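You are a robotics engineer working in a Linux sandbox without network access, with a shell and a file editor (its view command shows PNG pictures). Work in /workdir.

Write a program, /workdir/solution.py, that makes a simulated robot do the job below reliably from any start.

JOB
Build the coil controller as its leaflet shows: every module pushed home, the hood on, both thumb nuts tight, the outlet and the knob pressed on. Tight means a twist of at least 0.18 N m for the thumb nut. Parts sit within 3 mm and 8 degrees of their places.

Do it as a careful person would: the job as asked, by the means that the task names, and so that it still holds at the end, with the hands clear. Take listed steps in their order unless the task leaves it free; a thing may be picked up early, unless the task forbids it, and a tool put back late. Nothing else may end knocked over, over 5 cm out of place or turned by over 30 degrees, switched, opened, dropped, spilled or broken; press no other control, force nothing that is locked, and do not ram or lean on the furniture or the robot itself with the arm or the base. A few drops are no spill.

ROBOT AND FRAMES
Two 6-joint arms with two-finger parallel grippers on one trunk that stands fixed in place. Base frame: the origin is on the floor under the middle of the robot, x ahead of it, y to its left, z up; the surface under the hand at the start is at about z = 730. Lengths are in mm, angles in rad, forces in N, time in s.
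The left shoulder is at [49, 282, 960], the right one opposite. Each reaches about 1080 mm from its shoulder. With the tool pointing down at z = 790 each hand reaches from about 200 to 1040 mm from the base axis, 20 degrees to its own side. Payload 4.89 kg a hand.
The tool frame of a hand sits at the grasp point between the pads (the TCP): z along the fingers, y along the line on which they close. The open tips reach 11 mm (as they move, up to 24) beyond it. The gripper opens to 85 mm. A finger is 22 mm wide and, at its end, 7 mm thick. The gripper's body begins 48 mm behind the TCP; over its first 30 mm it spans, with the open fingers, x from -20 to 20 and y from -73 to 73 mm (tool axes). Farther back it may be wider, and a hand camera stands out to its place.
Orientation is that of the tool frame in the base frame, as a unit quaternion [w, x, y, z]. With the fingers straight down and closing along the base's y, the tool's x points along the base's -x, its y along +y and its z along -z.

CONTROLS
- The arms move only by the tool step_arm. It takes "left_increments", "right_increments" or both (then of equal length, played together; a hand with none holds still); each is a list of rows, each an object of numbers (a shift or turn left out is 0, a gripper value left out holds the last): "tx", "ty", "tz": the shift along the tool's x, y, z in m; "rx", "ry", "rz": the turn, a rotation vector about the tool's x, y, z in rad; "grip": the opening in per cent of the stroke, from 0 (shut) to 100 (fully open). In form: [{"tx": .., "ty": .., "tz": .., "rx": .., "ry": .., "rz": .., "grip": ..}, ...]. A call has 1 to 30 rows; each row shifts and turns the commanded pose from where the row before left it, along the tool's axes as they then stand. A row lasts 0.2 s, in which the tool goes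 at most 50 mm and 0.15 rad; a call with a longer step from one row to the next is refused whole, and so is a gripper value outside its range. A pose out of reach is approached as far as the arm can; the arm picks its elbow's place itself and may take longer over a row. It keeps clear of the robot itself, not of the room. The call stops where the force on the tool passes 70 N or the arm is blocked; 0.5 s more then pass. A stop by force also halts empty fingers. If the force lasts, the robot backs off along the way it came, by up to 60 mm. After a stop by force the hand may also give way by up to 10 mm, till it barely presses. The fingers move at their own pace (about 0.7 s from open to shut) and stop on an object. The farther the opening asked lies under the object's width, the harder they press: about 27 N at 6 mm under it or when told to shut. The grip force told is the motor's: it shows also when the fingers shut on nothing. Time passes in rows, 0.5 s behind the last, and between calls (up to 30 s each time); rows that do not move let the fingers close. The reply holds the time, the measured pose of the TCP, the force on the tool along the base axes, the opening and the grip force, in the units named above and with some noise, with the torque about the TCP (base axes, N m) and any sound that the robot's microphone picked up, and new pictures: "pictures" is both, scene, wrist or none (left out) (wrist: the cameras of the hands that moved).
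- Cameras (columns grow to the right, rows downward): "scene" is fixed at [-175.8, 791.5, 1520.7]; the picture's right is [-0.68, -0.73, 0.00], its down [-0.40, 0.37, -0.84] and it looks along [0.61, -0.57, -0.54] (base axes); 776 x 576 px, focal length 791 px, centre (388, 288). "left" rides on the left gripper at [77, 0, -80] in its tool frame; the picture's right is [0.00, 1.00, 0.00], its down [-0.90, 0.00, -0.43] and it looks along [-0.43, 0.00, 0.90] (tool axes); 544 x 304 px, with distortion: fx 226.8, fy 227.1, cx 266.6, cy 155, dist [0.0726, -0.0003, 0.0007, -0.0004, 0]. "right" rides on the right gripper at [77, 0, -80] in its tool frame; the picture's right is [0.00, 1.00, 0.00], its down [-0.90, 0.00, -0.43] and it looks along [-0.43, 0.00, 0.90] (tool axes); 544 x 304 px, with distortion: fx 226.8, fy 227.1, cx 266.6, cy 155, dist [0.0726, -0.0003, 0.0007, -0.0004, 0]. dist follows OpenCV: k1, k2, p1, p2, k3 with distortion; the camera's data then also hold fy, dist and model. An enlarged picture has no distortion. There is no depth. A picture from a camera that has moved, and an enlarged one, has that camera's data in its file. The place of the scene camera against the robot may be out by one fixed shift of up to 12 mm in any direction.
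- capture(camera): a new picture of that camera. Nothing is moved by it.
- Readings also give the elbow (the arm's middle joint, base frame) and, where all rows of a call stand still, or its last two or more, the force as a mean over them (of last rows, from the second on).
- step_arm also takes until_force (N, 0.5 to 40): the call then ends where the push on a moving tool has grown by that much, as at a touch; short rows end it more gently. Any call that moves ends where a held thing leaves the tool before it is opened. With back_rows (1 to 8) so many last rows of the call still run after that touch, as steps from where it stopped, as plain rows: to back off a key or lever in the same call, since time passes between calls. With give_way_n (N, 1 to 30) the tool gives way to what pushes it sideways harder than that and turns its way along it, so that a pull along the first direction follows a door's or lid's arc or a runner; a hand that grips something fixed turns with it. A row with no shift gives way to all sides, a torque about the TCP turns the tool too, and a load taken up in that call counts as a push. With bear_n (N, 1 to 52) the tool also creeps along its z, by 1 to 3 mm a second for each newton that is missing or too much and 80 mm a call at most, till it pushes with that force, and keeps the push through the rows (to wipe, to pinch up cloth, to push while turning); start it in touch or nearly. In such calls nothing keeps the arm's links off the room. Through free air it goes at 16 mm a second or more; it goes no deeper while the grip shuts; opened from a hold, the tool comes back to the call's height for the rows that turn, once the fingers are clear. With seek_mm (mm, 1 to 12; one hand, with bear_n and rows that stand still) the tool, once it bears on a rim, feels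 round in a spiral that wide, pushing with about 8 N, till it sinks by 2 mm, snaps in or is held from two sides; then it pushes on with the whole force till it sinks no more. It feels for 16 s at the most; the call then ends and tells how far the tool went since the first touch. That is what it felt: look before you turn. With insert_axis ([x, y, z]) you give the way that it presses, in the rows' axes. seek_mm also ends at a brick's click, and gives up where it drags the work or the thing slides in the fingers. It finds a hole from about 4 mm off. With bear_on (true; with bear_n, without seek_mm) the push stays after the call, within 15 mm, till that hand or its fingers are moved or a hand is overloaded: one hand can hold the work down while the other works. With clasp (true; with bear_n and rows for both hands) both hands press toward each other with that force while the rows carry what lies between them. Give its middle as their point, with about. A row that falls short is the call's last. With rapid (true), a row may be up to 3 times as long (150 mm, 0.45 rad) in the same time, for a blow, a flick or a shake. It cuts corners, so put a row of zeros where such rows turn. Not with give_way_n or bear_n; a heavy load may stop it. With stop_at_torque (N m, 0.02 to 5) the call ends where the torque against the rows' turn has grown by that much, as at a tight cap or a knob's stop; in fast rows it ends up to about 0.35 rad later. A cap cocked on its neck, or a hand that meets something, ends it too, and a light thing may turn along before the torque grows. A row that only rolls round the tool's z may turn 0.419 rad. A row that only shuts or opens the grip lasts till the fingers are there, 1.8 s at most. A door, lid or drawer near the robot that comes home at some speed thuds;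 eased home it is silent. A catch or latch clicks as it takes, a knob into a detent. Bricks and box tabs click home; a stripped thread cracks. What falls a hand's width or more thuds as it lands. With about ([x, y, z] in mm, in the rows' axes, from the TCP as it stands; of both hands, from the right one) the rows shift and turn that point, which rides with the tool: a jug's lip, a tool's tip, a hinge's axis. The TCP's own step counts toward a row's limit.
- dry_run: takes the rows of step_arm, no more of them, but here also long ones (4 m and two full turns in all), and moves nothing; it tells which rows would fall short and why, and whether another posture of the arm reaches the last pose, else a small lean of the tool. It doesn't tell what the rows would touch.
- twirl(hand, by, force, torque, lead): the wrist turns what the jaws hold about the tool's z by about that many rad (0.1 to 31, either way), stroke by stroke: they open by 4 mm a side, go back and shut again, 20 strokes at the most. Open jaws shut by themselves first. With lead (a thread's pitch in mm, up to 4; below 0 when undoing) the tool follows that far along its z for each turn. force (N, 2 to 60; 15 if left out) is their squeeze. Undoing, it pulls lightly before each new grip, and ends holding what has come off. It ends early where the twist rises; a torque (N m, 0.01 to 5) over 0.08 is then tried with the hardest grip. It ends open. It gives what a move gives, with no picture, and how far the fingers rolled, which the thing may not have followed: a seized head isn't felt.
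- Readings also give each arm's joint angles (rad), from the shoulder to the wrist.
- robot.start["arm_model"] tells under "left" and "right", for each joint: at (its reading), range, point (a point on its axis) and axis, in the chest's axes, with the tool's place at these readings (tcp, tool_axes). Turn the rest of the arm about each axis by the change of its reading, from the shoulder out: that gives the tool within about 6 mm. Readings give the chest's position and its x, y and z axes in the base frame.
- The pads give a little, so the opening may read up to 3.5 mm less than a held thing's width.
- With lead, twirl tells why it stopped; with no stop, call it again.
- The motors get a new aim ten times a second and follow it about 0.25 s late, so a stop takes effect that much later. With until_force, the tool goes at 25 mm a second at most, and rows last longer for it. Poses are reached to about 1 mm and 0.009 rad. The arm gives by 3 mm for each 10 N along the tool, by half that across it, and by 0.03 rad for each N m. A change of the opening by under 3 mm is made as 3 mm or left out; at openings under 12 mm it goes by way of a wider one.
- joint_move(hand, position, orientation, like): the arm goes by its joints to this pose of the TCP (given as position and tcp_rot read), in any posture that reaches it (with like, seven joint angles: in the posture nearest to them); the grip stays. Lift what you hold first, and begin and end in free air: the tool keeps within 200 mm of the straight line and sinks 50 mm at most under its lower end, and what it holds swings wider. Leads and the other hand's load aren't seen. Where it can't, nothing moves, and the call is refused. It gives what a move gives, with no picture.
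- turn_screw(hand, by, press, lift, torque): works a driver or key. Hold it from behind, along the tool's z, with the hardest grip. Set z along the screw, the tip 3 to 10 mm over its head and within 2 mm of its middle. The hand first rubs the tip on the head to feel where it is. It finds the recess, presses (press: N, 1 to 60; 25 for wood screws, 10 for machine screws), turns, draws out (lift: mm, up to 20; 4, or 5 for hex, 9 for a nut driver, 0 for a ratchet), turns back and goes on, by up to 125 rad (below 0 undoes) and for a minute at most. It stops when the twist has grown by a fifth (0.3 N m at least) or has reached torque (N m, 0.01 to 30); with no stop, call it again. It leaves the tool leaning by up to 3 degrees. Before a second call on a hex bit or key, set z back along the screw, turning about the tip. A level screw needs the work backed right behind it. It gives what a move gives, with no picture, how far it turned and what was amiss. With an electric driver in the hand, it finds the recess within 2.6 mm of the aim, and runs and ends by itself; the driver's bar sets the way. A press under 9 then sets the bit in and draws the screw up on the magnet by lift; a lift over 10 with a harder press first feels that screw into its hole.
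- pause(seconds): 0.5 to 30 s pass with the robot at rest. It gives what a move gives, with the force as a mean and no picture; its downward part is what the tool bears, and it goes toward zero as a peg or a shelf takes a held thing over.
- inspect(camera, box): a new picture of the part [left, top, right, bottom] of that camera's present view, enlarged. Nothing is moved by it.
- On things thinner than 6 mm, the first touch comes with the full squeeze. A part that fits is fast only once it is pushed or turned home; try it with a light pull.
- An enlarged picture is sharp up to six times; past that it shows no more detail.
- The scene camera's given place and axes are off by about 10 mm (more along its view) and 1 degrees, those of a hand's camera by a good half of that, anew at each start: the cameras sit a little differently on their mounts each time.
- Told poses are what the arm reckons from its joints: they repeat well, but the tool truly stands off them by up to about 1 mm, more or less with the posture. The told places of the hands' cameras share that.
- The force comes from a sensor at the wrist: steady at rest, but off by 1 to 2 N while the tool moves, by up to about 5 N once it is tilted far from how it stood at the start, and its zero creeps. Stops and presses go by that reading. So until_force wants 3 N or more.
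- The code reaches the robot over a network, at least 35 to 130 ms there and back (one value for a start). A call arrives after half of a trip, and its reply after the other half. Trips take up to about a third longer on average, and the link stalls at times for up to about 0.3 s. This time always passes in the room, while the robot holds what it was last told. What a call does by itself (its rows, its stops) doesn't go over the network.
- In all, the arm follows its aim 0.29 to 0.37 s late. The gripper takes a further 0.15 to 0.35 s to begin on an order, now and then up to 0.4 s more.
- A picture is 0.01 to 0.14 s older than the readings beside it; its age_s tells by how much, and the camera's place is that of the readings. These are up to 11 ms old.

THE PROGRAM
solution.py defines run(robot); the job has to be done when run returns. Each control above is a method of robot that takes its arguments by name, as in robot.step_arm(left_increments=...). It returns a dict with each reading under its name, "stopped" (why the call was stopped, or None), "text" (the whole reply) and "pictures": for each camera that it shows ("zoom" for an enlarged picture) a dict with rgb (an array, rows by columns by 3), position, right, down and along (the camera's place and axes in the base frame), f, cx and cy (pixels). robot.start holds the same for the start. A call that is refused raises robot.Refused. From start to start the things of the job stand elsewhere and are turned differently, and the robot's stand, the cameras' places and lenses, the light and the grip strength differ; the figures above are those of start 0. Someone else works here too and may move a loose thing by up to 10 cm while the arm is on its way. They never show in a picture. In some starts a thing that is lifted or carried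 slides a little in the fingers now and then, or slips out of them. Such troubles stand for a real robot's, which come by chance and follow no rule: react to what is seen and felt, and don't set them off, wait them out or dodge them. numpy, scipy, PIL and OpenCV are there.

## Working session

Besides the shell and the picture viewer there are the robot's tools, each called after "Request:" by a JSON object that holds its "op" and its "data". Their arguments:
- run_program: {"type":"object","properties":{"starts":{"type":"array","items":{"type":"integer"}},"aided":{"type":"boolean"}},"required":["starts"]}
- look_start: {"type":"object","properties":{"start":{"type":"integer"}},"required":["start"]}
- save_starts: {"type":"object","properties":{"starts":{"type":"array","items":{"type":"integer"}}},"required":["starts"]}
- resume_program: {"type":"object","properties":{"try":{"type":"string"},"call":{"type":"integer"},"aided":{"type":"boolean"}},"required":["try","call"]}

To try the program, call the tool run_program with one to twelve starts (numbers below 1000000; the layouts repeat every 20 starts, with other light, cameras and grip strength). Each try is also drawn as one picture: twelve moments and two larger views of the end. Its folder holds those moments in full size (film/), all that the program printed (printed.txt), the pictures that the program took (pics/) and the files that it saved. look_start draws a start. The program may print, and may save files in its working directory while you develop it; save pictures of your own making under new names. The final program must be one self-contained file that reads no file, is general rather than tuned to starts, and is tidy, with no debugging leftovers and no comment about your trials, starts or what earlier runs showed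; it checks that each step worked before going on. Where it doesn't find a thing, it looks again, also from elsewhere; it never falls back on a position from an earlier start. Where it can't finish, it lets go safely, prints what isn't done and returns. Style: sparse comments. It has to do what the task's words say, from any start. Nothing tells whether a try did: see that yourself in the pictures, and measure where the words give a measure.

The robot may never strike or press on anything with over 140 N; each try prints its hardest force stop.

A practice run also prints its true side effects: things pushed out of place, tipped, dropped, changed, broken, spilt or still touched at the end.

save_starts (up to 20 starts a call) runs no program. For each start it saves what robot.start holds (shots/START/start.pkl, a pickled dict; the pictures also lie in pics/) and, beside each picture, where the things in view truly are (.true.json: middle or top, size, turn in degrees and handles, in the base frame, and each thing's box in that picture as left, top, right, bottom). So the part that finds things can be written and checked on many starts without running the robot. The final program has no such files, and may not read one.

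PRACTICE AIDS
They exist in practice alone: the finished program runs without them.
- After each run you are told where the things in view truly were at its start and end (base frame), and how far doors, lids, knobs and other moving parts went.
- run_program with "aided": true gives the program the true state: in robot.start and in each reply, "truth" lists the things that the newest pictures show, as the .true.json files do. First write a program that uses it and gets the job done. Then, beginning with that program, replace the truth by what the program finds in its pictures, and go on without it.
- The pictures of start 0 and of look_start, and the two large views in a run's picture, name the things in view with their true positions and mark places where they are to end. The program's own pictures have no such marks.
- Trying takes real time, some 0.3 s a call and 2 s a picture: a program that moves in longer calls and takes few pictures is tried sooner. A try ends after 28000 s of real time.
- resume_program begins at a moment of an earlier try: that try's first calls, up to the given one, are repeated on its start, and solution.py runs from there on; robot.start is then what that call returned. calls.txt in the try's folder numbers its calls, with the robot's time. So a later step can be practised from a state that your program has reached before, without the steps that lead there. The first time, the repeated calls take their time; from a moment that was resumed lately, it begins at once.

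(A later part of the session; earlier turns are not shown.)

View /tmp/a.png

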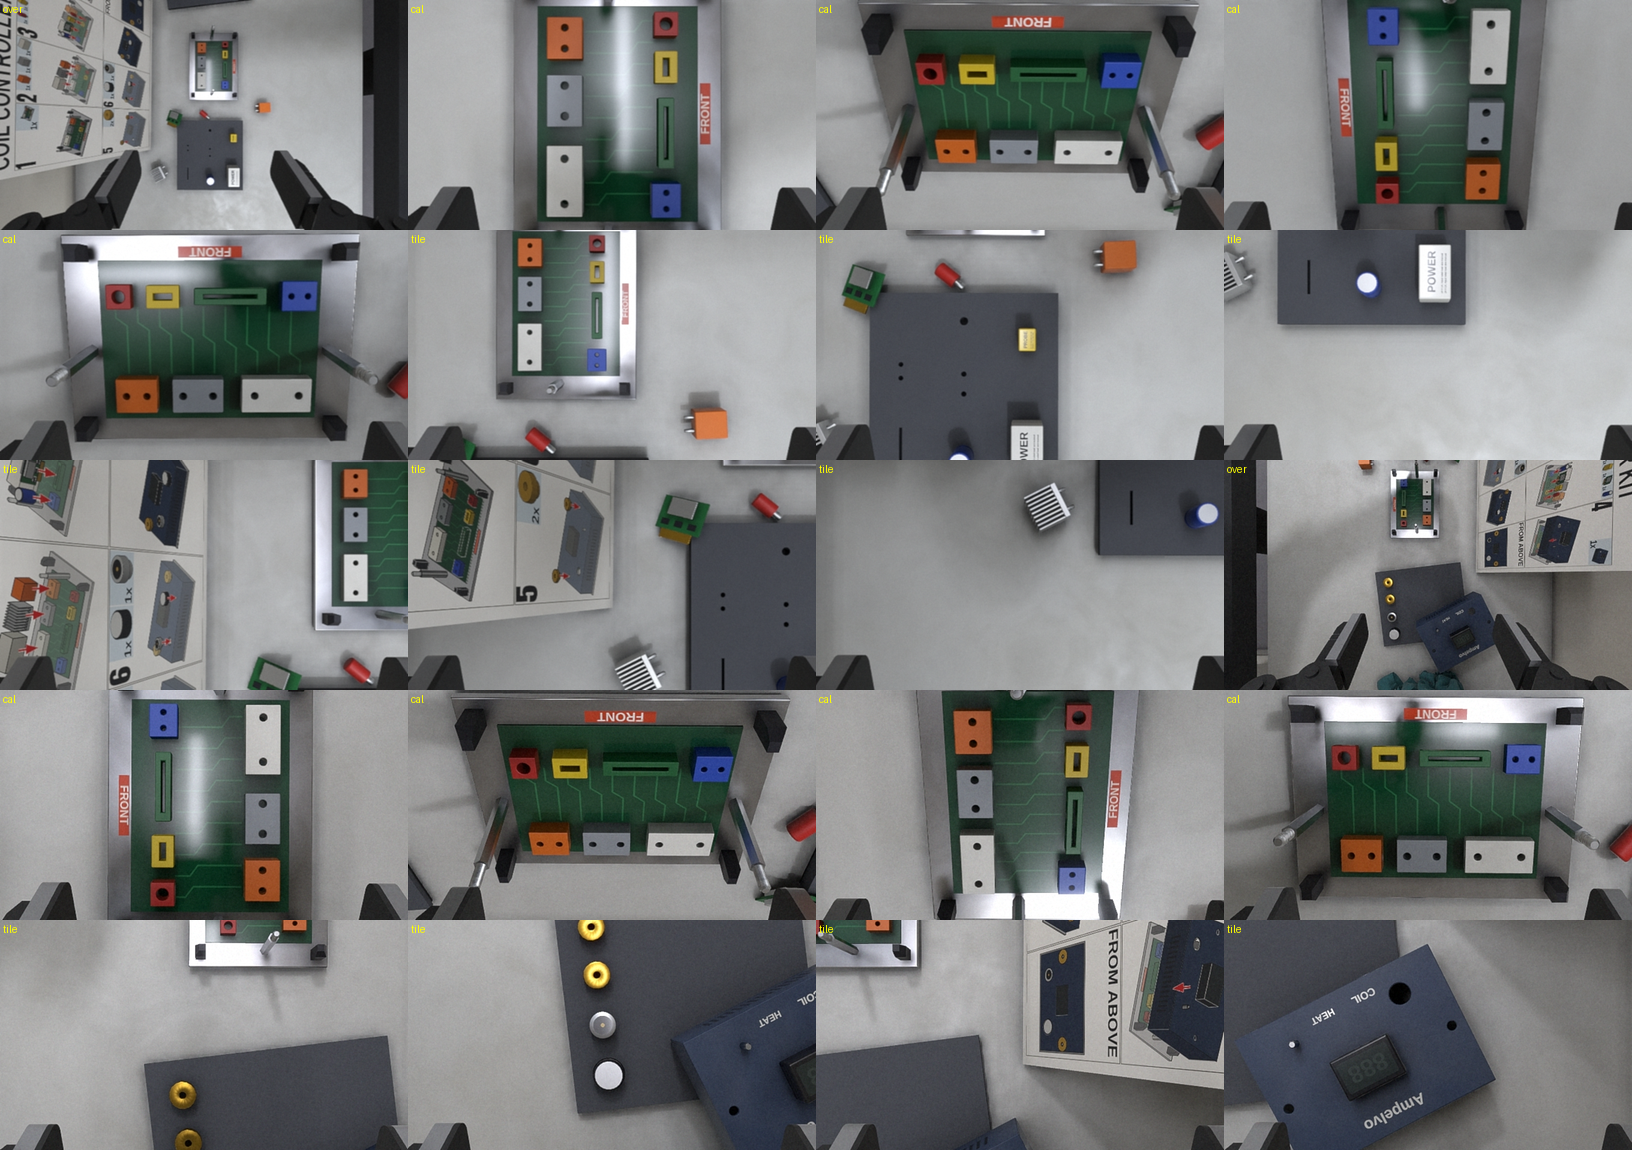

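Request:
{"op": "run_program", "data": {"starts": [2,3,5,6,8,9,12,14,15,16,17,19]}}

```text
start 2: the program ran to its end; ended at 207 s after 100 calls; force stops 0; side effects: none; picture: runs/009_start2/film.png
truly, at the start (base frame, mm): controller hood middle [772.0, -275.0, 777.0], turned 2.0 degrees; power module middle [677.0, 212.0, 746.0], turned -12.0 degrees; heat sink middle [668.0, 317.0, 757.0], turned -90.0 degrees; relay middle [728.0, 305.0, 756.0], turned -90.0 degrees; capacitor middle [471.0, 242.0, 740.0], turned 50.0 degrees; control card middle [728.0, 375.0, 758.0], turned -90.0 degrees; probe module middle [608.0, 275.0, 754.0], turned -90.0 degrees; plug-in fuse middle [603.0, 436.0, 737.0], turned -41.0 degrees; thumb nut middle [605.0, -126.0, 743.0], turned 89.0 degrees; thumb nut middle [605.0, -172.0, 743.0], turned 89.0 degrees; coil outlet middle [604.0, -220.0, 745.0], turned -91.0 degrees; heat knob middle [604.0, -268.0, 744.0], turned -91.0 degrees; module block middle [668.0, 325.0, 738.0], turned -90.0 degrees; hood mat middle [690.0, -199.0, 734.0], turned -91.0 degrees; controller chassis middle [658.0, 80.0, 770.0], turned -90.0 degrees; teal t-shirt middle [701.0, -481.0, 774.0], its own corners (two of the hem, then the upper outer ends) [[693.0, -388.0, 733.0], [720.0, -492.0, 732.0], [572.0, -401.0, 742.0], [760.0, -413.0, 731.0]], the middle of its top edge [669.0, -592.0, 734.0], 12% lying open
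truly, at the end (base frame, mm): controller hood middle [772.0, -275.0, 777.0], turned 2.0 degrees; power module middle [677.0, 212.0, 746.0], turned -12.0 degrees; heat sink middle [668.0, 317.0, 757.0], turned -90.0 degrees; relay middle [728.0, 305.0, 756.0], turned -90.0 degrees; capacitor middle [471.0, 242.0, 740.0], turned 50.0 degrees; control card middle [728.0, 375.0, 758.0], turned -90.0 degrees; probe module middle [608.0, 275.0, 754.0], turned -90.0 degrees; plug-in fuse middle [603.0, 436.0, 737.0], turned -41.0 degrees; thumb nut middle [605.0, -126.0, 743.0], turned 89.0 degrees; thumb nut middle [605.0, -172.0, 743.0], turned 89.0 degrees; coil outlet middle [604.0, -220.0, 745.0], turned -91.0 degrees; heat knob middle [604.0, -268.0, 744.0], turned -91.0 degrees; module block middle [668.0, 325.0, 738.0], turned -90.0 degrees; hood mat middle [690.0, -199.0, 734.0], turned -91.0 degrees; teal t-shirt middle [701.0, -481.0, 774.0], its own corners (two of the hem, then the upper outer ends) [[693.0, -388.0, 733.0], [720.0, -492.0, 732.0], [572.0, -401.0, 742.0], [760.0, -413.0, 731.0]], the middle of its top edge [669.0, -592.0, 734.0], 12% lying open; controller chassis middle [658.0, 80.0, 770.0], turned -90.0 degrees

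start 3: the program ran to its end; ended at 216 s after 101 calls; force stops 0; side effects: none; picture: runs/009_start3/film.png
truly, at the start (base frame, mm): controller hood middle [732.0, -211.0, 779.0], turned -80.0 degrees; power module middle [608.0, 375.0, 757.0], turned -90.0 degrees; heat sink middle [668.0, 317.0, 757.0], turned -90.0 degrees; relay middle [728.0, 305.0, 756.0], turned -90.0 degrees; capacitor middle [768.0, 353.0, 740.0], turned -180.0 degrees; control card middle [728.0, 375.0, 758.0], turned -90.0 degrees; probe module middle [484.0, 239.0, 737.0], turned -156.0 degrees; plug-in fuse middle [600.0, 217.0, 737.0], turned 171.0 degrees; thumb nut middle [585.0, -94.0, 743.0], turned 95.0 degrees; thumb nut middle [589.0, -140.0, 743.0], turned 95.0 degrees; coil outlet middle [593.0, -188.0, 745.0], turned -85.0 degrees; heat knob middle [597.0, -236.0, 744.0], turned -85.0 degrees; hood mat middle [676.0, -159.0, 734.0], turned -85.0 degrees; module block middle [668.0, 325.0, 738.0], turned -90.0 degrees; controller chassis middle [658.0, 80.0, 770.0], turned -90.0 degrees; teal t-shirt middle [701.0, -482.0, 774.0], its own corners (two of the hem, then the upper outer ends) [[693.0, -388.0, 733.0], [720.0, -492.0, 732.0], [572.0, -401.0, 742.0], [760.0, -413.0, 731.0]], the middle of its top edge [669.0, -592.0, 734.0], 12% lying open
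truly, at the end (base frame, mm): controller hood middle [732.0, -211.0, 779.0], turned -80.0 degrees; power module middle [608.0, 375.0, 757.0], turned -90.0 degrees; heat sink middle [668.0, 317.0, 757.0], turned -90.0 degrees; relay middle [728.0, 305.0, 756.0], turned -90.0 degrees; capacitor middle [768.0, 353.0, 740.0], turned -180.0 degrees; control card middle [728.0, 375.0, 758.0], turned -90.0 degrees; probe module middle [484.0, 239.0, 737.0], turned -156.0 degrees; plug-in fuse middle [600.0, 217.0, 737.0], turned 171.0 degrees; thumb nut middle [585.0, -94.0, 743.0], turned 95.0 degrees; thumb nut middle [589.0, -140.0, 743.0], turned 95.0 degrees; coil outlet middle [593.0, -188.0, 745.0], turned -85.0 degrees; heat knob middle [597.0, -236.0, 744.0], turned -85.0 degrees; hood mat middle [676.0, -159.0, 734.0], turned -85.0 degrees; teal t-shirt middle [701.0, -482.0, 774.0], its own corners (two of the hem, then the upper outer ends) [[693.0, -388.0, 733.0], [720.0, -492.0, 732.0], [572.0, -401.0, 742.0], [760.0, -413.0, 731.0]], the middle of its top edge [669.0, -592.0, 734.0], 12% lying open; controller chassis middle [658.0, 80.0, 770.0], turned -90.0 degrees; module block middle [668.0, 325.0, 738.0], turned -90.0 degrees

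start 5: the program ran to its end; ended at 201 s after 99 calls; force stops 0; side effects: none; picture: runs/009_start5/film.png
truly, at the start (base frame, mm): controller hood middle [766.0, -270.0, 779.0], turned 108.0 degrees; power module middle [609.0, 306.0, 746.0], turned -107.0 degrees; heat sink middle [718.0, 267.0, 757.0], turned -90.0 degrees; relay middle [851.0, 207.0, 742.0], turned -98.0 degrees; capacitor middle [529.0, 240.0, 740.0], turned 93.0 degrees; control card middle [778.0, 325.0, 758.0], turned -90.0 degrees; probe module middle [658.0, 225.0, 754.0], turned -90.0 degrees; plug-in fuse middle [718.0, 207.0, 752.0], turned -90.0 degrees; thumb nut middle [734.0, -117.0, 739.0], turned -138.0 degrees; thumb nut middle [642.0, -203.0, 743.0], turned 89.0 degrees; coil outlet middle [641.0, -251.0, 745.0], turned -91.0 degrees; heat knob middle [639.0, -299.0, 744.0], turned -91.0 degrees; hood mat middle [726.0, -231.0, 734.0], turned -91.0 degrees; module block middle [718.0, 275.0, 738.0], turned -90.0 degrees; controller chassis middle [708.0, 30.0, 770.0], turned -90.0 degrees; teal t-shirt middle [751.0, -532.0, 774.0], its own corners (two of the hem, then the upper outer ends) [[743.0, -438.0, 733.0], [770.0, -542.0, 732.0], [622.0, -451.0, 742.0], [810.0, -463.0, 731.0]], the middle of its top edge [719.0, -642.0, 734.0], 12% lying open
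truly, at the end (base frame, mm): controller hood middle [766.0, -270.0, 779.0], turned 108.0 degrees; power module middle [609.0, 306.0, 746.0], turned -107.0 degrees; heat sink middle [718.0, 267.0, 757.0], turned -90.0 degrees; relay middle [851.0, 207.0, 742.0], turned -98.0 degrees; capacitor middle [529.0, 240.0, 740.0], turned 93.0 degrees; control card middle [778.0, 325.0, 758.0], turned -90.0 degrees; probe module middle [658.0, 225.0, 754.0], turned -90.0 degrees; plug-in fuse middle [718.0, 207.0, 752.0], turned -90.0 degrees; thumb nut middle [734.0, -117.0, 739.0], turned -138.0 degrees; thumb nut middle [642.0, -203.0, 743.0], turned 89.0 degrees; coil outlet middle [641.0, -251.0, 745.0], turned -91.0 degrees; heat knob middle [639.0, -299.0, 744.0], turned -91.0 degrees; hood mat middle [726.0, -231.0, 734.0], turned -91.0 degrees; teal t-shirt middle [751.0, -532.0, 774.0], its own corners (two of the hem, then the upper outer ends) [[743.0, -438.0, 733.0], [770.0, -542.0, 732.0], [622.0, -451.0, 742.0], [810.0, -463.0, 731.0]], the middle of its top edge [719.0, -642.0, 734.0], 12% lying open; controller chassis middle [708.0, 30.0, 770.0], turned -90.0 degrees; module block middle [718.0, 275.0, 738.0], turned -90.0 degrees

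start 6: the program ran to its end; ended at 202 s after 97 calls; force stops 0; side effects: none; picture: runs/009_start6/film.png
truly, at the start (base frame, mm): controller hood middle [765.0, -328.0, 777.0], turned -159.0 degrees; power module middle [608.0, 325.0, 757.0], turned -90.0 degrees; heat sink middle [668.0, 267.0, 757.0], turned -90.0 degrees; relay middle [564.0, 169.0, 742.0], turned -105.0 degrees; capacitor middle [668.0, 335.0, 756.0], turned -90.0 degrees; control card middle [728.0, 325.0, 758.0], turned -90.0 degrees; probe module middle [608.0, 225.0, 754.0], turned -90.0 degrees; plug-in fuse middle [568.0, 347.0, 737.0], turned 98.0 degrees; thumb nut middle [592.0, -185.0, 743.0], turned 90.0 degrees; thumb nut middle [600.0, -118.0, 739.0], turned 14.0 degrees; coil outlet middle [591.0, -279.0, 745.0], turned -90.0 degrees; heat knob middle [591.0, -327.0, 744.0], turned -90.0 degrees; module block middle [668.0, 275.0, 738.0], turned -90.0 degrees; hood mat middle [676.0, -257.0, 734.0], turned -90.0 degrees; controller chassis middle [658.0, 30.0, 770.0], turned -90.0 degrees; teal t-shirt middle [701.0, -532.0, 774.0], its own corners (two of the hem, then the upper outer ends) [[693.0, -438.0, 733.0], [720.0, -542.0, 732.0], [572.0, -451.0, 742.0], [760.0, -463.0, 731.0]], the middle of its top edge [669.0, -642.0, 734.0], 12% lying open
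truly, at the end (base frame, mm): controller hood middle [765.0, -328.0, 777.0], turned -159.0 degrees; power module middle [608.0, 325.0, 757.0], turned -90.0 degrees; heat sink middle [668.0, 267.0, 757.0], turned -90.0 degrees; relay middle [564.0, 169.0, 742.0], turned -105.0 degrees; capacitor middle [668.0, 335.0, 756.0], turned -90.0 degrees; control card middle [728.0, 325.0, 758.0], turned -90.0 degrees; probe module middle [608.0, 225.0, 754.0], turned -90.0 degrees; plug-in fuse middle [568.0, 347.0, 737.0], turned 98.0 degrees; thumb nut middle [592.0, -185.0, 743.0], turned 90.0 degrees; thumb nut middle [600.0, -118.0, 739.0], turned 14.0 degrees; coil outlet middle [591.0, -279.0, 745.0], turned -90.0 degrees; heat knob middle [591.0, -327.0, 744.0], turned -90.0 degrees; module block middle [668.0, 275.0, 738.0], turned -90.0 degrees; hood mat middle [676.0, -257.0, 734.0], turned -90.0 degrees; teal t-shirt middle [701.0, -532.0, 774.0], its own corners (two of the hem, then the upper outer ends) [[693.0, -438.0, 733.0], [720.0, -542.0, 732.0], [572.0, -451.0, 742.0], [760.0, -463.0, 731.0]], the middle of its top edge [669.0, -642.0, 734.0], 12% lying open; controller chassis middle [658.0, 30.0, 770.0], turned -90.0 degrees

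start 8: the program ran to its end; ended at 209 s after 102 calls; force stops 0; side effects: none; picture: runs/009_start8/film.png
truly, at the start (base frame, mm): controller hood middle [736.0, -235.0, 776.0], turned 25.0 degrees; power module middle [608.0, 425.0, 757.0], turned -90.0 degrees; heat sink middle [764.0, 260.0, 743.0], turned 87.0 degrees; relay middle [728.0, 355.0, 756.0], turned -90.0 degrees; capacitor middle [782.0, 412.0, 740.0], turned 63.0 degrees; control card middle [728.0, 425.0, 758.0], turned -90.0 degrees; probe module middle [608.0, 325.0, 754.0], turned -90.0 degrees; plug-in fuse middle [562.0, 296.0, 737.0], turned -73.0 degrees; thumb nut middle [547.0, -36.0, 739.0], turned 152.0 degrees; thumb nut middle [590.0, -106.0, 743.0], turned 90.0 degrees; coil outlet middle [590.0, -154.0, 745.0], turned -90.0 degrees; heat knob middle [589.0, -202.0, 744.0], turned -90.0 degrees; hood mat middle [675.0, -132.0, 734.0], turned -90.0 degrees; module block middle [668.0, 375.0, 738.0], turned -90.0 degrees; controller chassis middle [658.0, 130.0, 770.0], turned -90.0 degrees
truly, at the end (base frame, mm): controller hood middle [736.0, -235.0, 776.0], turned 25.0 degrees; power module middle [608.0, 425.0, 757.0], turned -90.0 degrees; heat sink middle [764.0, 260.0, 743.0], turned 87.0 degrees; relay middle [728.0, 355.0, 756.0], turned -90.0 degrees; capacitor middle [782.0, 412.0, 740.0], turned 63.0 degrees; control card middle [728.0, 425.0, 758.0], turned -90.0 degrees; probe module middle [608.0, 325.0, 754.0], turned -90.0 degrees; plug-in fuse middle [562.0, 296.0, 737.0], turned -73.0 degrees; thumb nut middle [547.0, -36.0, 739.0], turned 152.0 degrees; thumb nut middle [590.0, -106.0, 743.0], turned 90.0 degrees;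 coil outlet middle [590.0, -154.0, 745.0], turned -90.0 degrees; heat knob middle [589.0, -202.0, 744.0], turned -90.0 degrees; hood mat middle [675.0, -132.0, 734.0], turned -90.0 degrees; teal t-shirt middle [701.0, -432.0, 774.0], its own corners (two of the hem, then the upper outer ends) [[693.0, -338.0, 733.0], [720.0, -442.0, 732.0], [572.0, -351.0, 742.0], [760.0, -363.0, 731.0]], the middle of its top edge [669.0, -542.0, 734.0], 12% lying open; controller chassis middle [658.0, 130.0, 770.0], turned -90.0 degrees; module block middle [668.0, 375.0, 738.0], turned -90.0 degrees

start 9: the program ran to its end; ended at 206 s after 102 calls; force stops 0; side effects: none; picture: runs/009_start9/film.png
truly, at the start (base frame, mm): controller hood middle [784.0, -267.0, 777.0], turned 160.0 degrees; power module middle [608.0, 375.0, 757.0], turned -90.0 degrees; heat sink middle [668.0, 317.0, 757.0], turned -90.0 degrees; relay middle [780.0, 291.0, 742.0], turned 107.0 degrees; capacitor middle [844.0, 376.0, 740.0], turned -132.0 degrees; control card middle [674.0, 426.0, 744.0], turned -180.0 degrees; probe module middle [509.0, 201.0, 737.0], turned -2.0 degrees; plug-in fuse middle [668.0, 257.0, 752.0], turned -90.0 degrees; thumb nut middle [591.0, -133.0, 743.0], turned 91.0 degrees; thumb nut middle [592.0, -179.0, 743.0], turned 91.0 degrees; coil outlet middle [593.0, -227.0, 745.0], turned -89.0 degrees; heat knob middle [594.0, -275.0, 744.0], turned -89.0 degrees; teal t-shirt middle [701.0, -481.0, 774.0], its own corners (two of the hem, then the upper outer ends) [[693.0, -388.0, 733.0], [720.0, -492.0, 732.0], [572.0, -401.0, 742.0], [760.0, -413.0, 731.0]], the middle of its top edge [669.0, -592.0, 734.0], 12% lying open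; hood mat middle [678.0, -203.0, 734.0], turned -89.0 degrees; module block middle [668.0, 325.0, 738.0], turned -90.0 degrees; controller chassis middle [658.0, 80.0, 770.0], turned -90.0 degrees
truly, at the end (base frame, mm): controller hood middle [784.0, -267.0, 777.0], turned 160.0 degrees; power module middle [608.0, 375.0, 757.0], turned -90.0 degrees; heat sink middle [668.0, 317.0, 757.0], turned -90.0 degrees; relay middle [780.0, 291.0, 742.0], turned 107.0 degrees; capacitor middle [844.0, 376.0, 740.0], turned -132.0 degrees; control card middle [674.0, 426.0, 744.0], turned -180.0 degrees; probe module middle [509.0, 201.0, 737.0], turned -2.0 degrees; plug-in fuse middle [668.0, 257.0, 752.0], turned -90.0 degrees; thumb nut middle [591.0, -133.0, 743.0], turned 91.0 degrees; thumb nut middle [592.0, -179.0, 743.0], turned 91.0 degrees; coil outlet middle [593.0, -227.0, 745.0], turned -89.0 degrees; heat knob middle [594.0, -275.0, 744.0], turned -89.0 degrees; hood mat middle [678.0, -203.0, 734.0], turned -89.0 degrees; teal t-shirt middle [701.0, -481.0, 774.0], its own corners (two of the hem, then the upper outer ends) [[693.0, -388.0, 733.0], [720.0, -492.0, 732.0], [572.0, -401.0, 742.0], [760.0, -413.0, 731.0]], the middle of its top edge [669.0, -592.0, 734.0], 12% lying open; controller chassis middle [658.0, 80.0, 770.0], turned -90.0 degrees; module block middle [668.0, 325.0, 738.0], turned -90.0 degrees

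start 12: the program ran to its end; ended at 203 s after 98 calls; force stops 0; side effects: none; picture: runs/009_start12/film.png
truly, at the start (base frame, mm): controller hood middle [738.0, -279.0, 779.0], turned 174.0 degrees; power module middle [558.0, 325.0, 757.0], turned -90.0 degrees; heat sink middle [527.0, 159.0, 743.0], turned 170.0 degrees; relay middle [678.0, 255.0, 756.0], turned -90.0 degrees; capacitor middle [772.0, 355.0, 740.0], turned -160.0 degrees; control card middle [678.0, 325.0, 758.0], turned -90.0 degrees; probe module middle [516.0, 263.0, 737.0], turned -176.0 degrees; plug-in fuse middle [603.0, 386.0, 737.0], turned 81.0 degrees; thumb nut middle [535.0, -166.0, 743.0], turned 91.0 degrees; thumb nut middle [666.0, -122.0, 739.0], turned 140.0 degrees; coil outlet middle [537.0, -260.0, 745.0], turned -89.0 degrees; heat knob middle [537.0, -308.0, 744.0], turned -89.0 degrees; module block middle [618.0, 275.0, 738.0], turned -90.0 degrees; hood mat middle [621.0, -236.0, 734.0], turned -89.0 degrees; teal t-shirt middle [651.0, -532.0, 774.0], its own corners (two of the hem, then the upper outer ends) [[643.0, -438.0, 733.0], [670.0, -542.0, 732.0], [522.0, -451.0, 742.0], [710.0, -463.0, 731.0]], the middle of its top edge [619.0, -642.0, 734.0], 12% lying open; controller chassis middle [608.0, 30.0, 770.0], turned -90.0 degrees
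truly, at the end (base frame, mm): controller hood middle [738.0, -279.0, 779.0], turned 174.0 degrees; power module middle [558.0, 325.0, 757.0], turned -90.0 degrees; heat sink middle [527.0, 159.0, 743.0], turned 170.0 degrees; relay middle [678.0, 255.0, 756.0], turned -90.0 degrees; capacitor middle [772.0, 355.0, 740.0], turned -160.0 degrees; control card middle [678.0, 325.0, 758.0], turned -90.0 degrees; probe module middle [516.0, 263.0, 737.0], turned -176.0 degrees; plug-in fuse middle [603.0, 386.0, 737.0], turned 81.0 degrees; thumb nut middle [535.0, -166.0, 743.0], turned 91.0 degrees; thumb nut middle [666.0, -122.0, 739.0], turned 140.0 degrees; coil outlet middle [537.0, -260.0, 745.0], turned -89.0 degrees; heat knob middle [537.0, -308.0, 744.0], turned -89.0 degrees; module block middle [618.0, 275.0, 738.0], turned -90.0 degrees; hood mat middle [621.0, -236.0, 734.0], turned -89.0 degrees; teal t-shirt middle [651.0, -532.0, 774.0], its own corners (two of the hem, then the upper outer ends) [[643.0, -438.0, 733.0], [670.0, -542.0, 732.0], [522.0, -451.0, 742.0], [710.0, -463.0, 731.0]], the middle of its top edge [619.0, -642.0, 734.0], 12% lying open; controller chassis middle [608.0, 30.0, 770.0], turned -90.0 degrees

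start 14: the program ran to its end; ended at 200 s after 99 calls; force stops 0; side effects: none; picture: runs/009_start14/film.png
truly, at the start (base frame, mm): controller hood middle [696.0, -289.0, 778.0], turned 89.0 degrees; power module middle [558.0, 225.0, 757.0], turned -90.0 degrees; heat sink middle [618.0, 167.0, 757.0], turned -90.0 degrees; relay middle [654.0, 333.0, 742.0], turned -176.0 degrees; capacitor middle [618.0, 235.0, 756.0], turned -90.0 degrees; control card middle [717.0, 120.0, 744.0], turned 125.0 degrees; probe module middle [512.0, 195.0, 737.0], turned -42.0 degrees; plug-in fuse middle [505.0, 21.0, 738.0], turned -114.0 degrees; thumb nut middle [535.0, -250.0, 743.0], turned 90.0 degrees; thumb nut middle [534.0, -296.0, 743.0], turned 90.0 degrees; coil outlet middle [534.0, -344.0, 745.0], turned -90.0 degrees; heat knob middle [533.0, -392.0, 744.0], turned -90.0 degrees; hood mat middle [619.0, -322.0, 734.0], turned -90.0 degrees; controller chassis middle [608.0, -70.0, 770.0], turned -90.0 degrees; module block middle [618.0, 175.0, 738.0], turned -90.0 degrees; controller leaflet middle [873.0, -40.0, 863.0], turned -90.0 degrees
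truly, at the end (base frame, mm): controller hood middle [696.0, -289.0, 778.0], turned 89.0 degrees; power module middle [558.0, 225.0, 757.0], turned -90.0 degrees; heat sink middle [618.0, 167.0, 757.0], turned -90.0 degrees; relay middle [654.0, 333.0, 742.0], turned -176.0 degrees; capacitor middle [618.0, 235.0, 756.0], turned -90.0 degrees; control card middle [717.0, 120.0, 744.0], turned 125.0 degrees; probe module middle [512.0, 195.0, 737.0], turned -42.0 degrees; plug-in fuse middle [505.0, 21.0, 738.0], turned -114.0 degrees; thumb nut middle [535.0, -250.0, 743.0], turned 90.0 degrees; thumb nut middle [534.0, -296.0, 743.0], turned 90.0 degrees; coil outlet middle [534.0, -344.0, 745.0], turned -90.0 degrees; heat knob middle [533.0, -392.0, 744.0], turned -90.0 degrees; hood mat middle [619.0, -322.0, 734.0], turned -90.0 degrees; teal t-shirt middle [651.0, -632.0, 774.0], its own corners (two of the hem, then the upper outer ends) [[643.0, -538.0, 733.0], [670.0, -642.0, 732.0], [522.0, -551.0, 742.0], [710.0, -563.0, 731.0]], the middle of its top edge [619.0, -742.0, 734.0], 12% lying open; controller chassis middle [608.0, -70.0, 770.0], turned -90.0 degrees; module block middle [618.0, 175.0, 738.0], turned -90.0 degrees

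start 15: the program ran to its end; ended at 212 s after 101 calls; force stops 0; side effects: none; picture: runs/009_start15/film.png
truly, at the start (base frame, mm): controller hood middle [730.0, -362.0, 776.0], turned 20.0 degrees; power module middle [608.0, 275.0, 757.0], turned -90.0 degrees; heat sink middle [668.0, 217.0, 757.0], turned -90.0 degrees; relay middle [728.0, 205.0, 756.0], turned -90.0 degrees; capacitor middle [668.0, 285.0, 756.0], turned -90.0 degrees; control card middle [728.0, 275.0, 758.0], turned -90.0 degrees; probe module middle [447.0, 173.0, 737.0], turned 158.0 degrees; plug-in fuse middle [731.0, 116.0, 737.0], turned -145.0 degrees; thumb nut middle [597.0, -188.0, 743.0], turned 85.0 degrees; thumb nut middle [592.0, -234.0, 743.0], turned 85.0 degrees; coil outlet middle [588.0, -282.0, 745.0], turned -95.0 degrees; heat knob middle [583.0, -330.0, 744.0], turned -95.0 degrees; module block middle [668.0, 225.0, 738.0], turned -90.0 degrees; hood mat middle [675.0, -268.0, 734.0], turned -95.0 degrees; controller chassis middle [658.0, -20.0, 770.0], turned -90.0 degrees; teal t-shirt middle [701.0, -582.0, 774.0], its own corners (two of the hem, then the upper outer ends) [[693.0, -488.0, 733.0], [720.0, -592.0, 732.0], [572.0, -501.0, 742.0], [760.0, -513.0, 731.0]], the middle of its top edge [669.0, -692.0, 734.0], 12% lying open
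truly, at the end (base frame, mm): controller hood middle [730.0, -362.0, 776.0], turned 20.0 degrees; power module middle [608.0, 275.0, 757.0], turned -90.0 degrees; heat sink middle [668.0, 217.0, 757.0], turned -90.0 degrees; relay middle [728.0, 205.0, 756.0], turned -90.0 degrees; capacitor middle [668.0, 285.0, 756.0], turned -90.0 degrees; control card middle [728.0, 275.0, 758.0], turned -90.0 degrees; probe module middle [447.0, 173.0, 737.0], turned 158.0 degrees; plug-in fuse middle [731.0, 116.0, 737.0], turned -145.0 degrees; thumb nut middle [597.0, -188.0, 743.0], turned 85.0 degrees; thumb nut middle [592.0, -234.0, 743.0], turned 85.0 degrees; coil outlet middle [588.0, -282.0, 745.0], turned -95.0 degrees; heat knob middle [583.0, -330.0, 744.0], turned -95.0 degrees; hood mat middle [675.0, -268.0, 734.0], turned -95.0 degrees; teal t-shirt middle [701.0, -582.0, 774.0], its own corners (two of the hem, then the upper outer ends) [[693.0, -488.0, 733.0], [720.0, -592.0, 732.0], [572.0, -501.0, 742.0], [760.0, -513.0, 731.0]], the middle of its top edge [669.0, -692.0, 734.0], 12% lying open; controller chassis middle [658.0, -20.0, 770.0], turned -90.0 degrees; module block middle [668.0, 225.0, 738.0], turned -90.0 degrees

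start 16: the program ran to its end; ended at 214 s after 102 calls; force stops 0; side effects: none; picture: runs/009_start16/film.png
truly, at the start (base frame, mm): controller hood middle [713.0, -257.0, 779.0], turned 100.0 degrees; power module middle [751.0, 231.0, 757.0], turned 14.0 degrees; heat sink middle [785.0, 99.0, 743.0], turned 20.0 degrees; relay middle [728.0, 305.0, 756.0], turned -90.0 degrees; capacitor middle [514.0, 331.0, 740.0], turned 63.0 degrees; control card middle [728.0, 375.0, 758.0], turned -90.0 degrees; probe module middle [552.0, 214.0, 737.0], turned 88.0 degrees; plug-in fuse middle [668.0, 257.0, 752.0], turned -90.0 degrees; thumb nut middle [601.0, -95.0, 743.0], turned 87.0 degrees; thumb nut middle [599.0, -141.0, 743.0], turned 87.0 degrees; coil outlet middle [597.0, -189.0, 745.0], turned -93.0 degrees; heat knob middle [595.0, -237.0, 744.0], turned -93.0 degrees; hood mat middle [683.0, -171.0, 734.0], turned -93.0 degrees; module block middle [668.0, 325.0, 738.0], turned -90.0 degrees; controller chassis middle [658.0, 80.0, 770.0], turned -90.0 degrees; teal t-shirt middle [701.0, -482.0, 774.0], its own corners (two of the hem, then the upper outer ends) [[693.0, -388.0, 733.0], [720.0, -492.0, 732.0], [572.0, -401.0, 742.0], [760.0, -413.0, 731.0]], the middle of its top edge [669.0, -592.0, 734.0], 12% lying open
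truly, at the end (base frame, mm): controller hood middle [713.0, -257.0, 779.0], turned 100.0 degrees; power module middle [751.0, 231.0, 757.0], turned 14.0 degrees; heat sink middle [785.0, 99.0, 743.0], turned 20.0 degrees; relay middle [728.0, 305.0, 756.0], turned -90.0 degrees; capacitor middle [514.0, 331.0, 740.0], turned 63.0 degrees; control card middle [728.0, 375.0, 758.0], turned -90.0 degrees; probe module middle [552.0, 214.0, 737.0], turned 88.0 degrees; plug-in fuse middle [668.0, 257.0, 752.0], turned -90.0 degrees; thumb nut middle [601.0, -95.0, 743.0], turned 87.0 degrees; thumb nut middle [599.0, -141.0, 743.0], turned 87.0 degrees; coil outlet middle [597.0, -189.0, 745.0], turned -93.0 degrees; heat knob middle [595.0, -237.0, 744.0], turned -93.0 degrees; hood mat middle [683.0, -171.0, 734.0], turned -93.0 degrees; teal t-shirt middle [701.0, -482.0, 774.0], its own corners (two of the hem, then the upper outer ends) [[693.0, -388.0, 733.0], [720.0, -492.0, 732.0], [572.0, -401.0, 742.0], [760.0, -413.0, 731.0]], the middle of its top edge [669.0, -592.0, 734.0], 12% lying open; controller chassis middle [658.0, 80.0, 770.0], turned -90.0 degrees; module block middle [668.0, 325.0, 738.0], turned -90.0 degrees

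start 17: the program ran to its end; ended at 216 s after 103 calls; force stops 0; side effects: none; picture: runs/009_start17/film.png
truly, at the start (base frame, mm): controller hood middle [721.0, -108.0, 778.0], turned 180.0 degrees; power module middle [608.0, 375.0, 757.0], turned -90.0 degrees; heat sink middle [668.0, 317.0, 757.0], turned -90.0 degrees; relay middle [781.0, 178.0, 742.0], turned -8.0 degrees; capacitor middle [612.0, 215.0, 740.0], turned -149.0 degrees; control card middle [728.0, 375.0, 758.0], turned -90.0 degrees; probe module middle [782.0, 255.0, 737.0], turned 160.0 degrees; plug-in fuse middle [564.0, 356.0, 737.0], turned -116.0 degrees; thumb nut middle [583.0, -103.0, 743.0], turned 90.0 degrees; thumb nut middle [583.0, -149.0, 743.0], turned 90.0 degrees; coil outlet middle [583.0, -197.0, 745.0], turned -90.0 degrees; heat knob middle [583.0, -245.0, 744.0], turned -90.0 degrees; hood mat middle [668.0, -175.0, 734.0], turned -90.0 degrees; module block middle [668.0, 325.0, 738.0], turned -90.0 degrees; controller chassis middle [658.0, 80.0, 770.0], turned -90.0 degrees; teal t-shirt middle [701.0, -482.0, 774.0], its own corners (two of the hem, then the upper outer ends) [[693.0, -388.0, 733.0], [720.0, -492.0, 732.0], [572.0, -401.0, 742.0], [760.0, -413.0, 731.0]], the middle of its top edge [669.0, -592.0, 734.0], 12% lying open
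truly, at the end (base frame, mm): controller hood middle [721.0, -108.0, 778.0], turned 180.0 degrees; power module middle [608.0, 375.0, 757.0], turned -90.0 degrees; heat sink middle [668.0, 317.0, 757.0], turned -90.0 degrees; relay middle [781.0, 178.0, 742.0], turned -8.0 degrees; capacitor middle [612.0, 215.0, 740.0], turned -149.0 degrees; control card middle [728.0, 375.0, 758.0], turned -90.0 degrees; probe module middle [782.0, 255.0, 737.0], turned 160.0 degrees; plug-in fuse middle [564.0, 356.0, 737.0], turned -116.0 degrees; thumb nut middle [583.0, -103.0, 743.0], turned 90.0 degrees; thumb nut middle [583.0, -149.0, 743.0], turned 90.0 degrees; coil outlet middle [583.0, -197.0, 745.0], turned -90.0 degrees; heat knob middle [583.0, -245.0, 744.0], turned -90.0 degrees; hood mat middle [668.0, -175.0, 734.0], turned -90.0 degrees; teal t-shirt middle [701.0, -482.0, 774.0], its own corners (two of the hem, then the upper outer ends) [[693.0, -388.0, 733.0], [720.0, -492.0, 732.0], [572.0, -401.0, 742.0], [760.0, -413.0, 731.0]], the middle of its top edge [669.0, -592.0, 734.0], 12% lying open; controller chassis middle [658.0, 80.0, 770.0], turned -90.0 degrees; module block middle [668.0, 325.0, 738.0], turned -90.0 degrees

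start 19: the program ran to its end; ended at 214 s after 101 calls; force stops 0; side effects: none; picture: runs/009_start19/film.png
truly, at the start (base frame, mm): controller hood middle [671.0, -273.0, 779.0], turned 96.0 degrees; power module middle [558.0, 325.0, 757.0], turned -90.0 degrees; heat sink middle [613.0, 391.0, 743.0], turned 100.0 degrees; relay middle [725.0, 262.0, 745.0], turned 119.0 degrees; capacitor middle [618.0, 335.0, 756.0], turned -90.0 degrees; control card middle [678.0, 325.0, 758.0], turned -90.0 degrees; probe module middle [438.0, 249.0, 737.0], turned -172.0 degrees; plug-in fuse middle [618.0, 207.0, 752.0], turned -90.0 degrees; thumb nut middle [538.0, -161.0, 743.0], turned 91.0 degrees; thumb nut middle [498.0, -121.0, 739.0], turned -90.0 degrees; coil outlet middle [539.0, -255.0, 745.0], turned -89.0 degrees; heat knob middle [539.0, -303.0, 744.0], turned -89.0 degrees; module block middle [618.0, 275.0, 738.0], turned -90.0 degrees; hood mat middle [624.0, -232.0, 734.0], turned -89.0 degrees; teal t-shirt middle [651.0, -531.0, 774.0], its own corners (two of the hem, then the upper outer ends) [[643.0, -438.0, 733.0], [670.0, -542.0, 732.0], [522.0, -451.0, 742.0], [710.0, -463.0, 731.0]], the middle of its top edge [619.0, -642.0, 734.0], 12% lying open; controller chassis middle [608.0, 30.0, 770.0], turned -90.0 degrees
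truly, at the end (base frame, mm): controller hood middle [671.0, -273.0, 779.0], turned 96.0 degrees; power module middle [558.0, 325.0, 757.0], turned -90.0 degrees; heat sink middle [613.0, 391.0, 743.0], turned 100.0 degrees; relay middle [725.0, 262.0, 745.0], turned 119.0 degrees; capacitor middle [618.0, 335.0, 756.0], turned -90.0 degrees; control card middle [678.0, 325.0, 758.0], turned -90.0 degrees; probe module middle [438.0, 249.0, 737.0], turned -172.0 degrees; plug-in fuse middle [618.0, 207.0, 752.0], turned -90.0 degrees; thumb nut middle [538.0, -161.0, 743.0], turned 91.0 degrees; thumb nut middle [498.0, -121.0, 739.0], turned -90.0 degrees; coil outlet middle [539.0, -255.0, 745.0], turned -89.0 degrees; heat knob middle [539.0, -303.0, 744.0], turned -89.0 degrees; hood mat middle [624.0, -232.0, 734.0], turned -89.0 degrees; teal t-shirt middle [651.0, -531.0, 774.0], its own corners (two of the hem, then the upper outer ends) [[643.0, -438.0, 733.0], [670.0, -542.0, 732.0], [522.0, -451.0, 742.0], [710.0, -463.0, 731.0]], the middle of its top edge [619.0, -642.0, 734.0], 12% lying open; controller chassis middle [608.0, 30.0, 770.0], turned -90.0 degrees; module block middle [618.0, 275.0, 738.0], turned -90.0 degrees
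```

```bash
cd /workdir; tail -qn3 runs/009_*/log.txt | cut -c1-200;  ls -l --time-style=full-iso runs/009_start*/log.txt | awk '{print $7,$9}'; df -h /workdir | tail -1
```

```text
[98 t202] real 121.13 cpu 2.83
[99 t200] real 124.0 cpu 2.77
[101 t212] real 131.13 cpu 2.84
[102 t214] real 131.19 cpu 2.86
[103 t216] real 128.91 cpu 2.75
[101 t214] real 125.24 cpu 2.88
[100 t206] real 131.86 cpu 3.01
[101 t216] real 139.51 cpu 3.0
[99 t201] real 125.65 cpu 2.82
[97 t202] real 129.65 cpu 2.84
[102 t209] real 122.46 cpu 2.87
[102 t206] real 129.28 cpu 2.98
03:26:56.140164164 runs/009_start12/log.txt
03:26:32.120163151 runs/009_start14/log.txt
03:26:38.824163433 runs/009_start15/log.txt
03:26:36.736163345 runs/009_start16/log.txt
03:27:04.460164515 runs/009_start17/log.txt
03:27:02.260164422 runs/009_start19/log.txt
03:26:08.640162160 runs/009_start2/log.txt
03:26:17.256162524 runs/009_start3/log.txt
03:26:02.880161917 runs/009_start5/log.txt
03:26:06.712162079 runs/009_start6/log.txt
03:27:02.520164433 runs/009_start8/log.txt
03:26:35.272163284 runs/009_start9/log.txt
/dev/vda        252G  2.1G   80G   3% /
```

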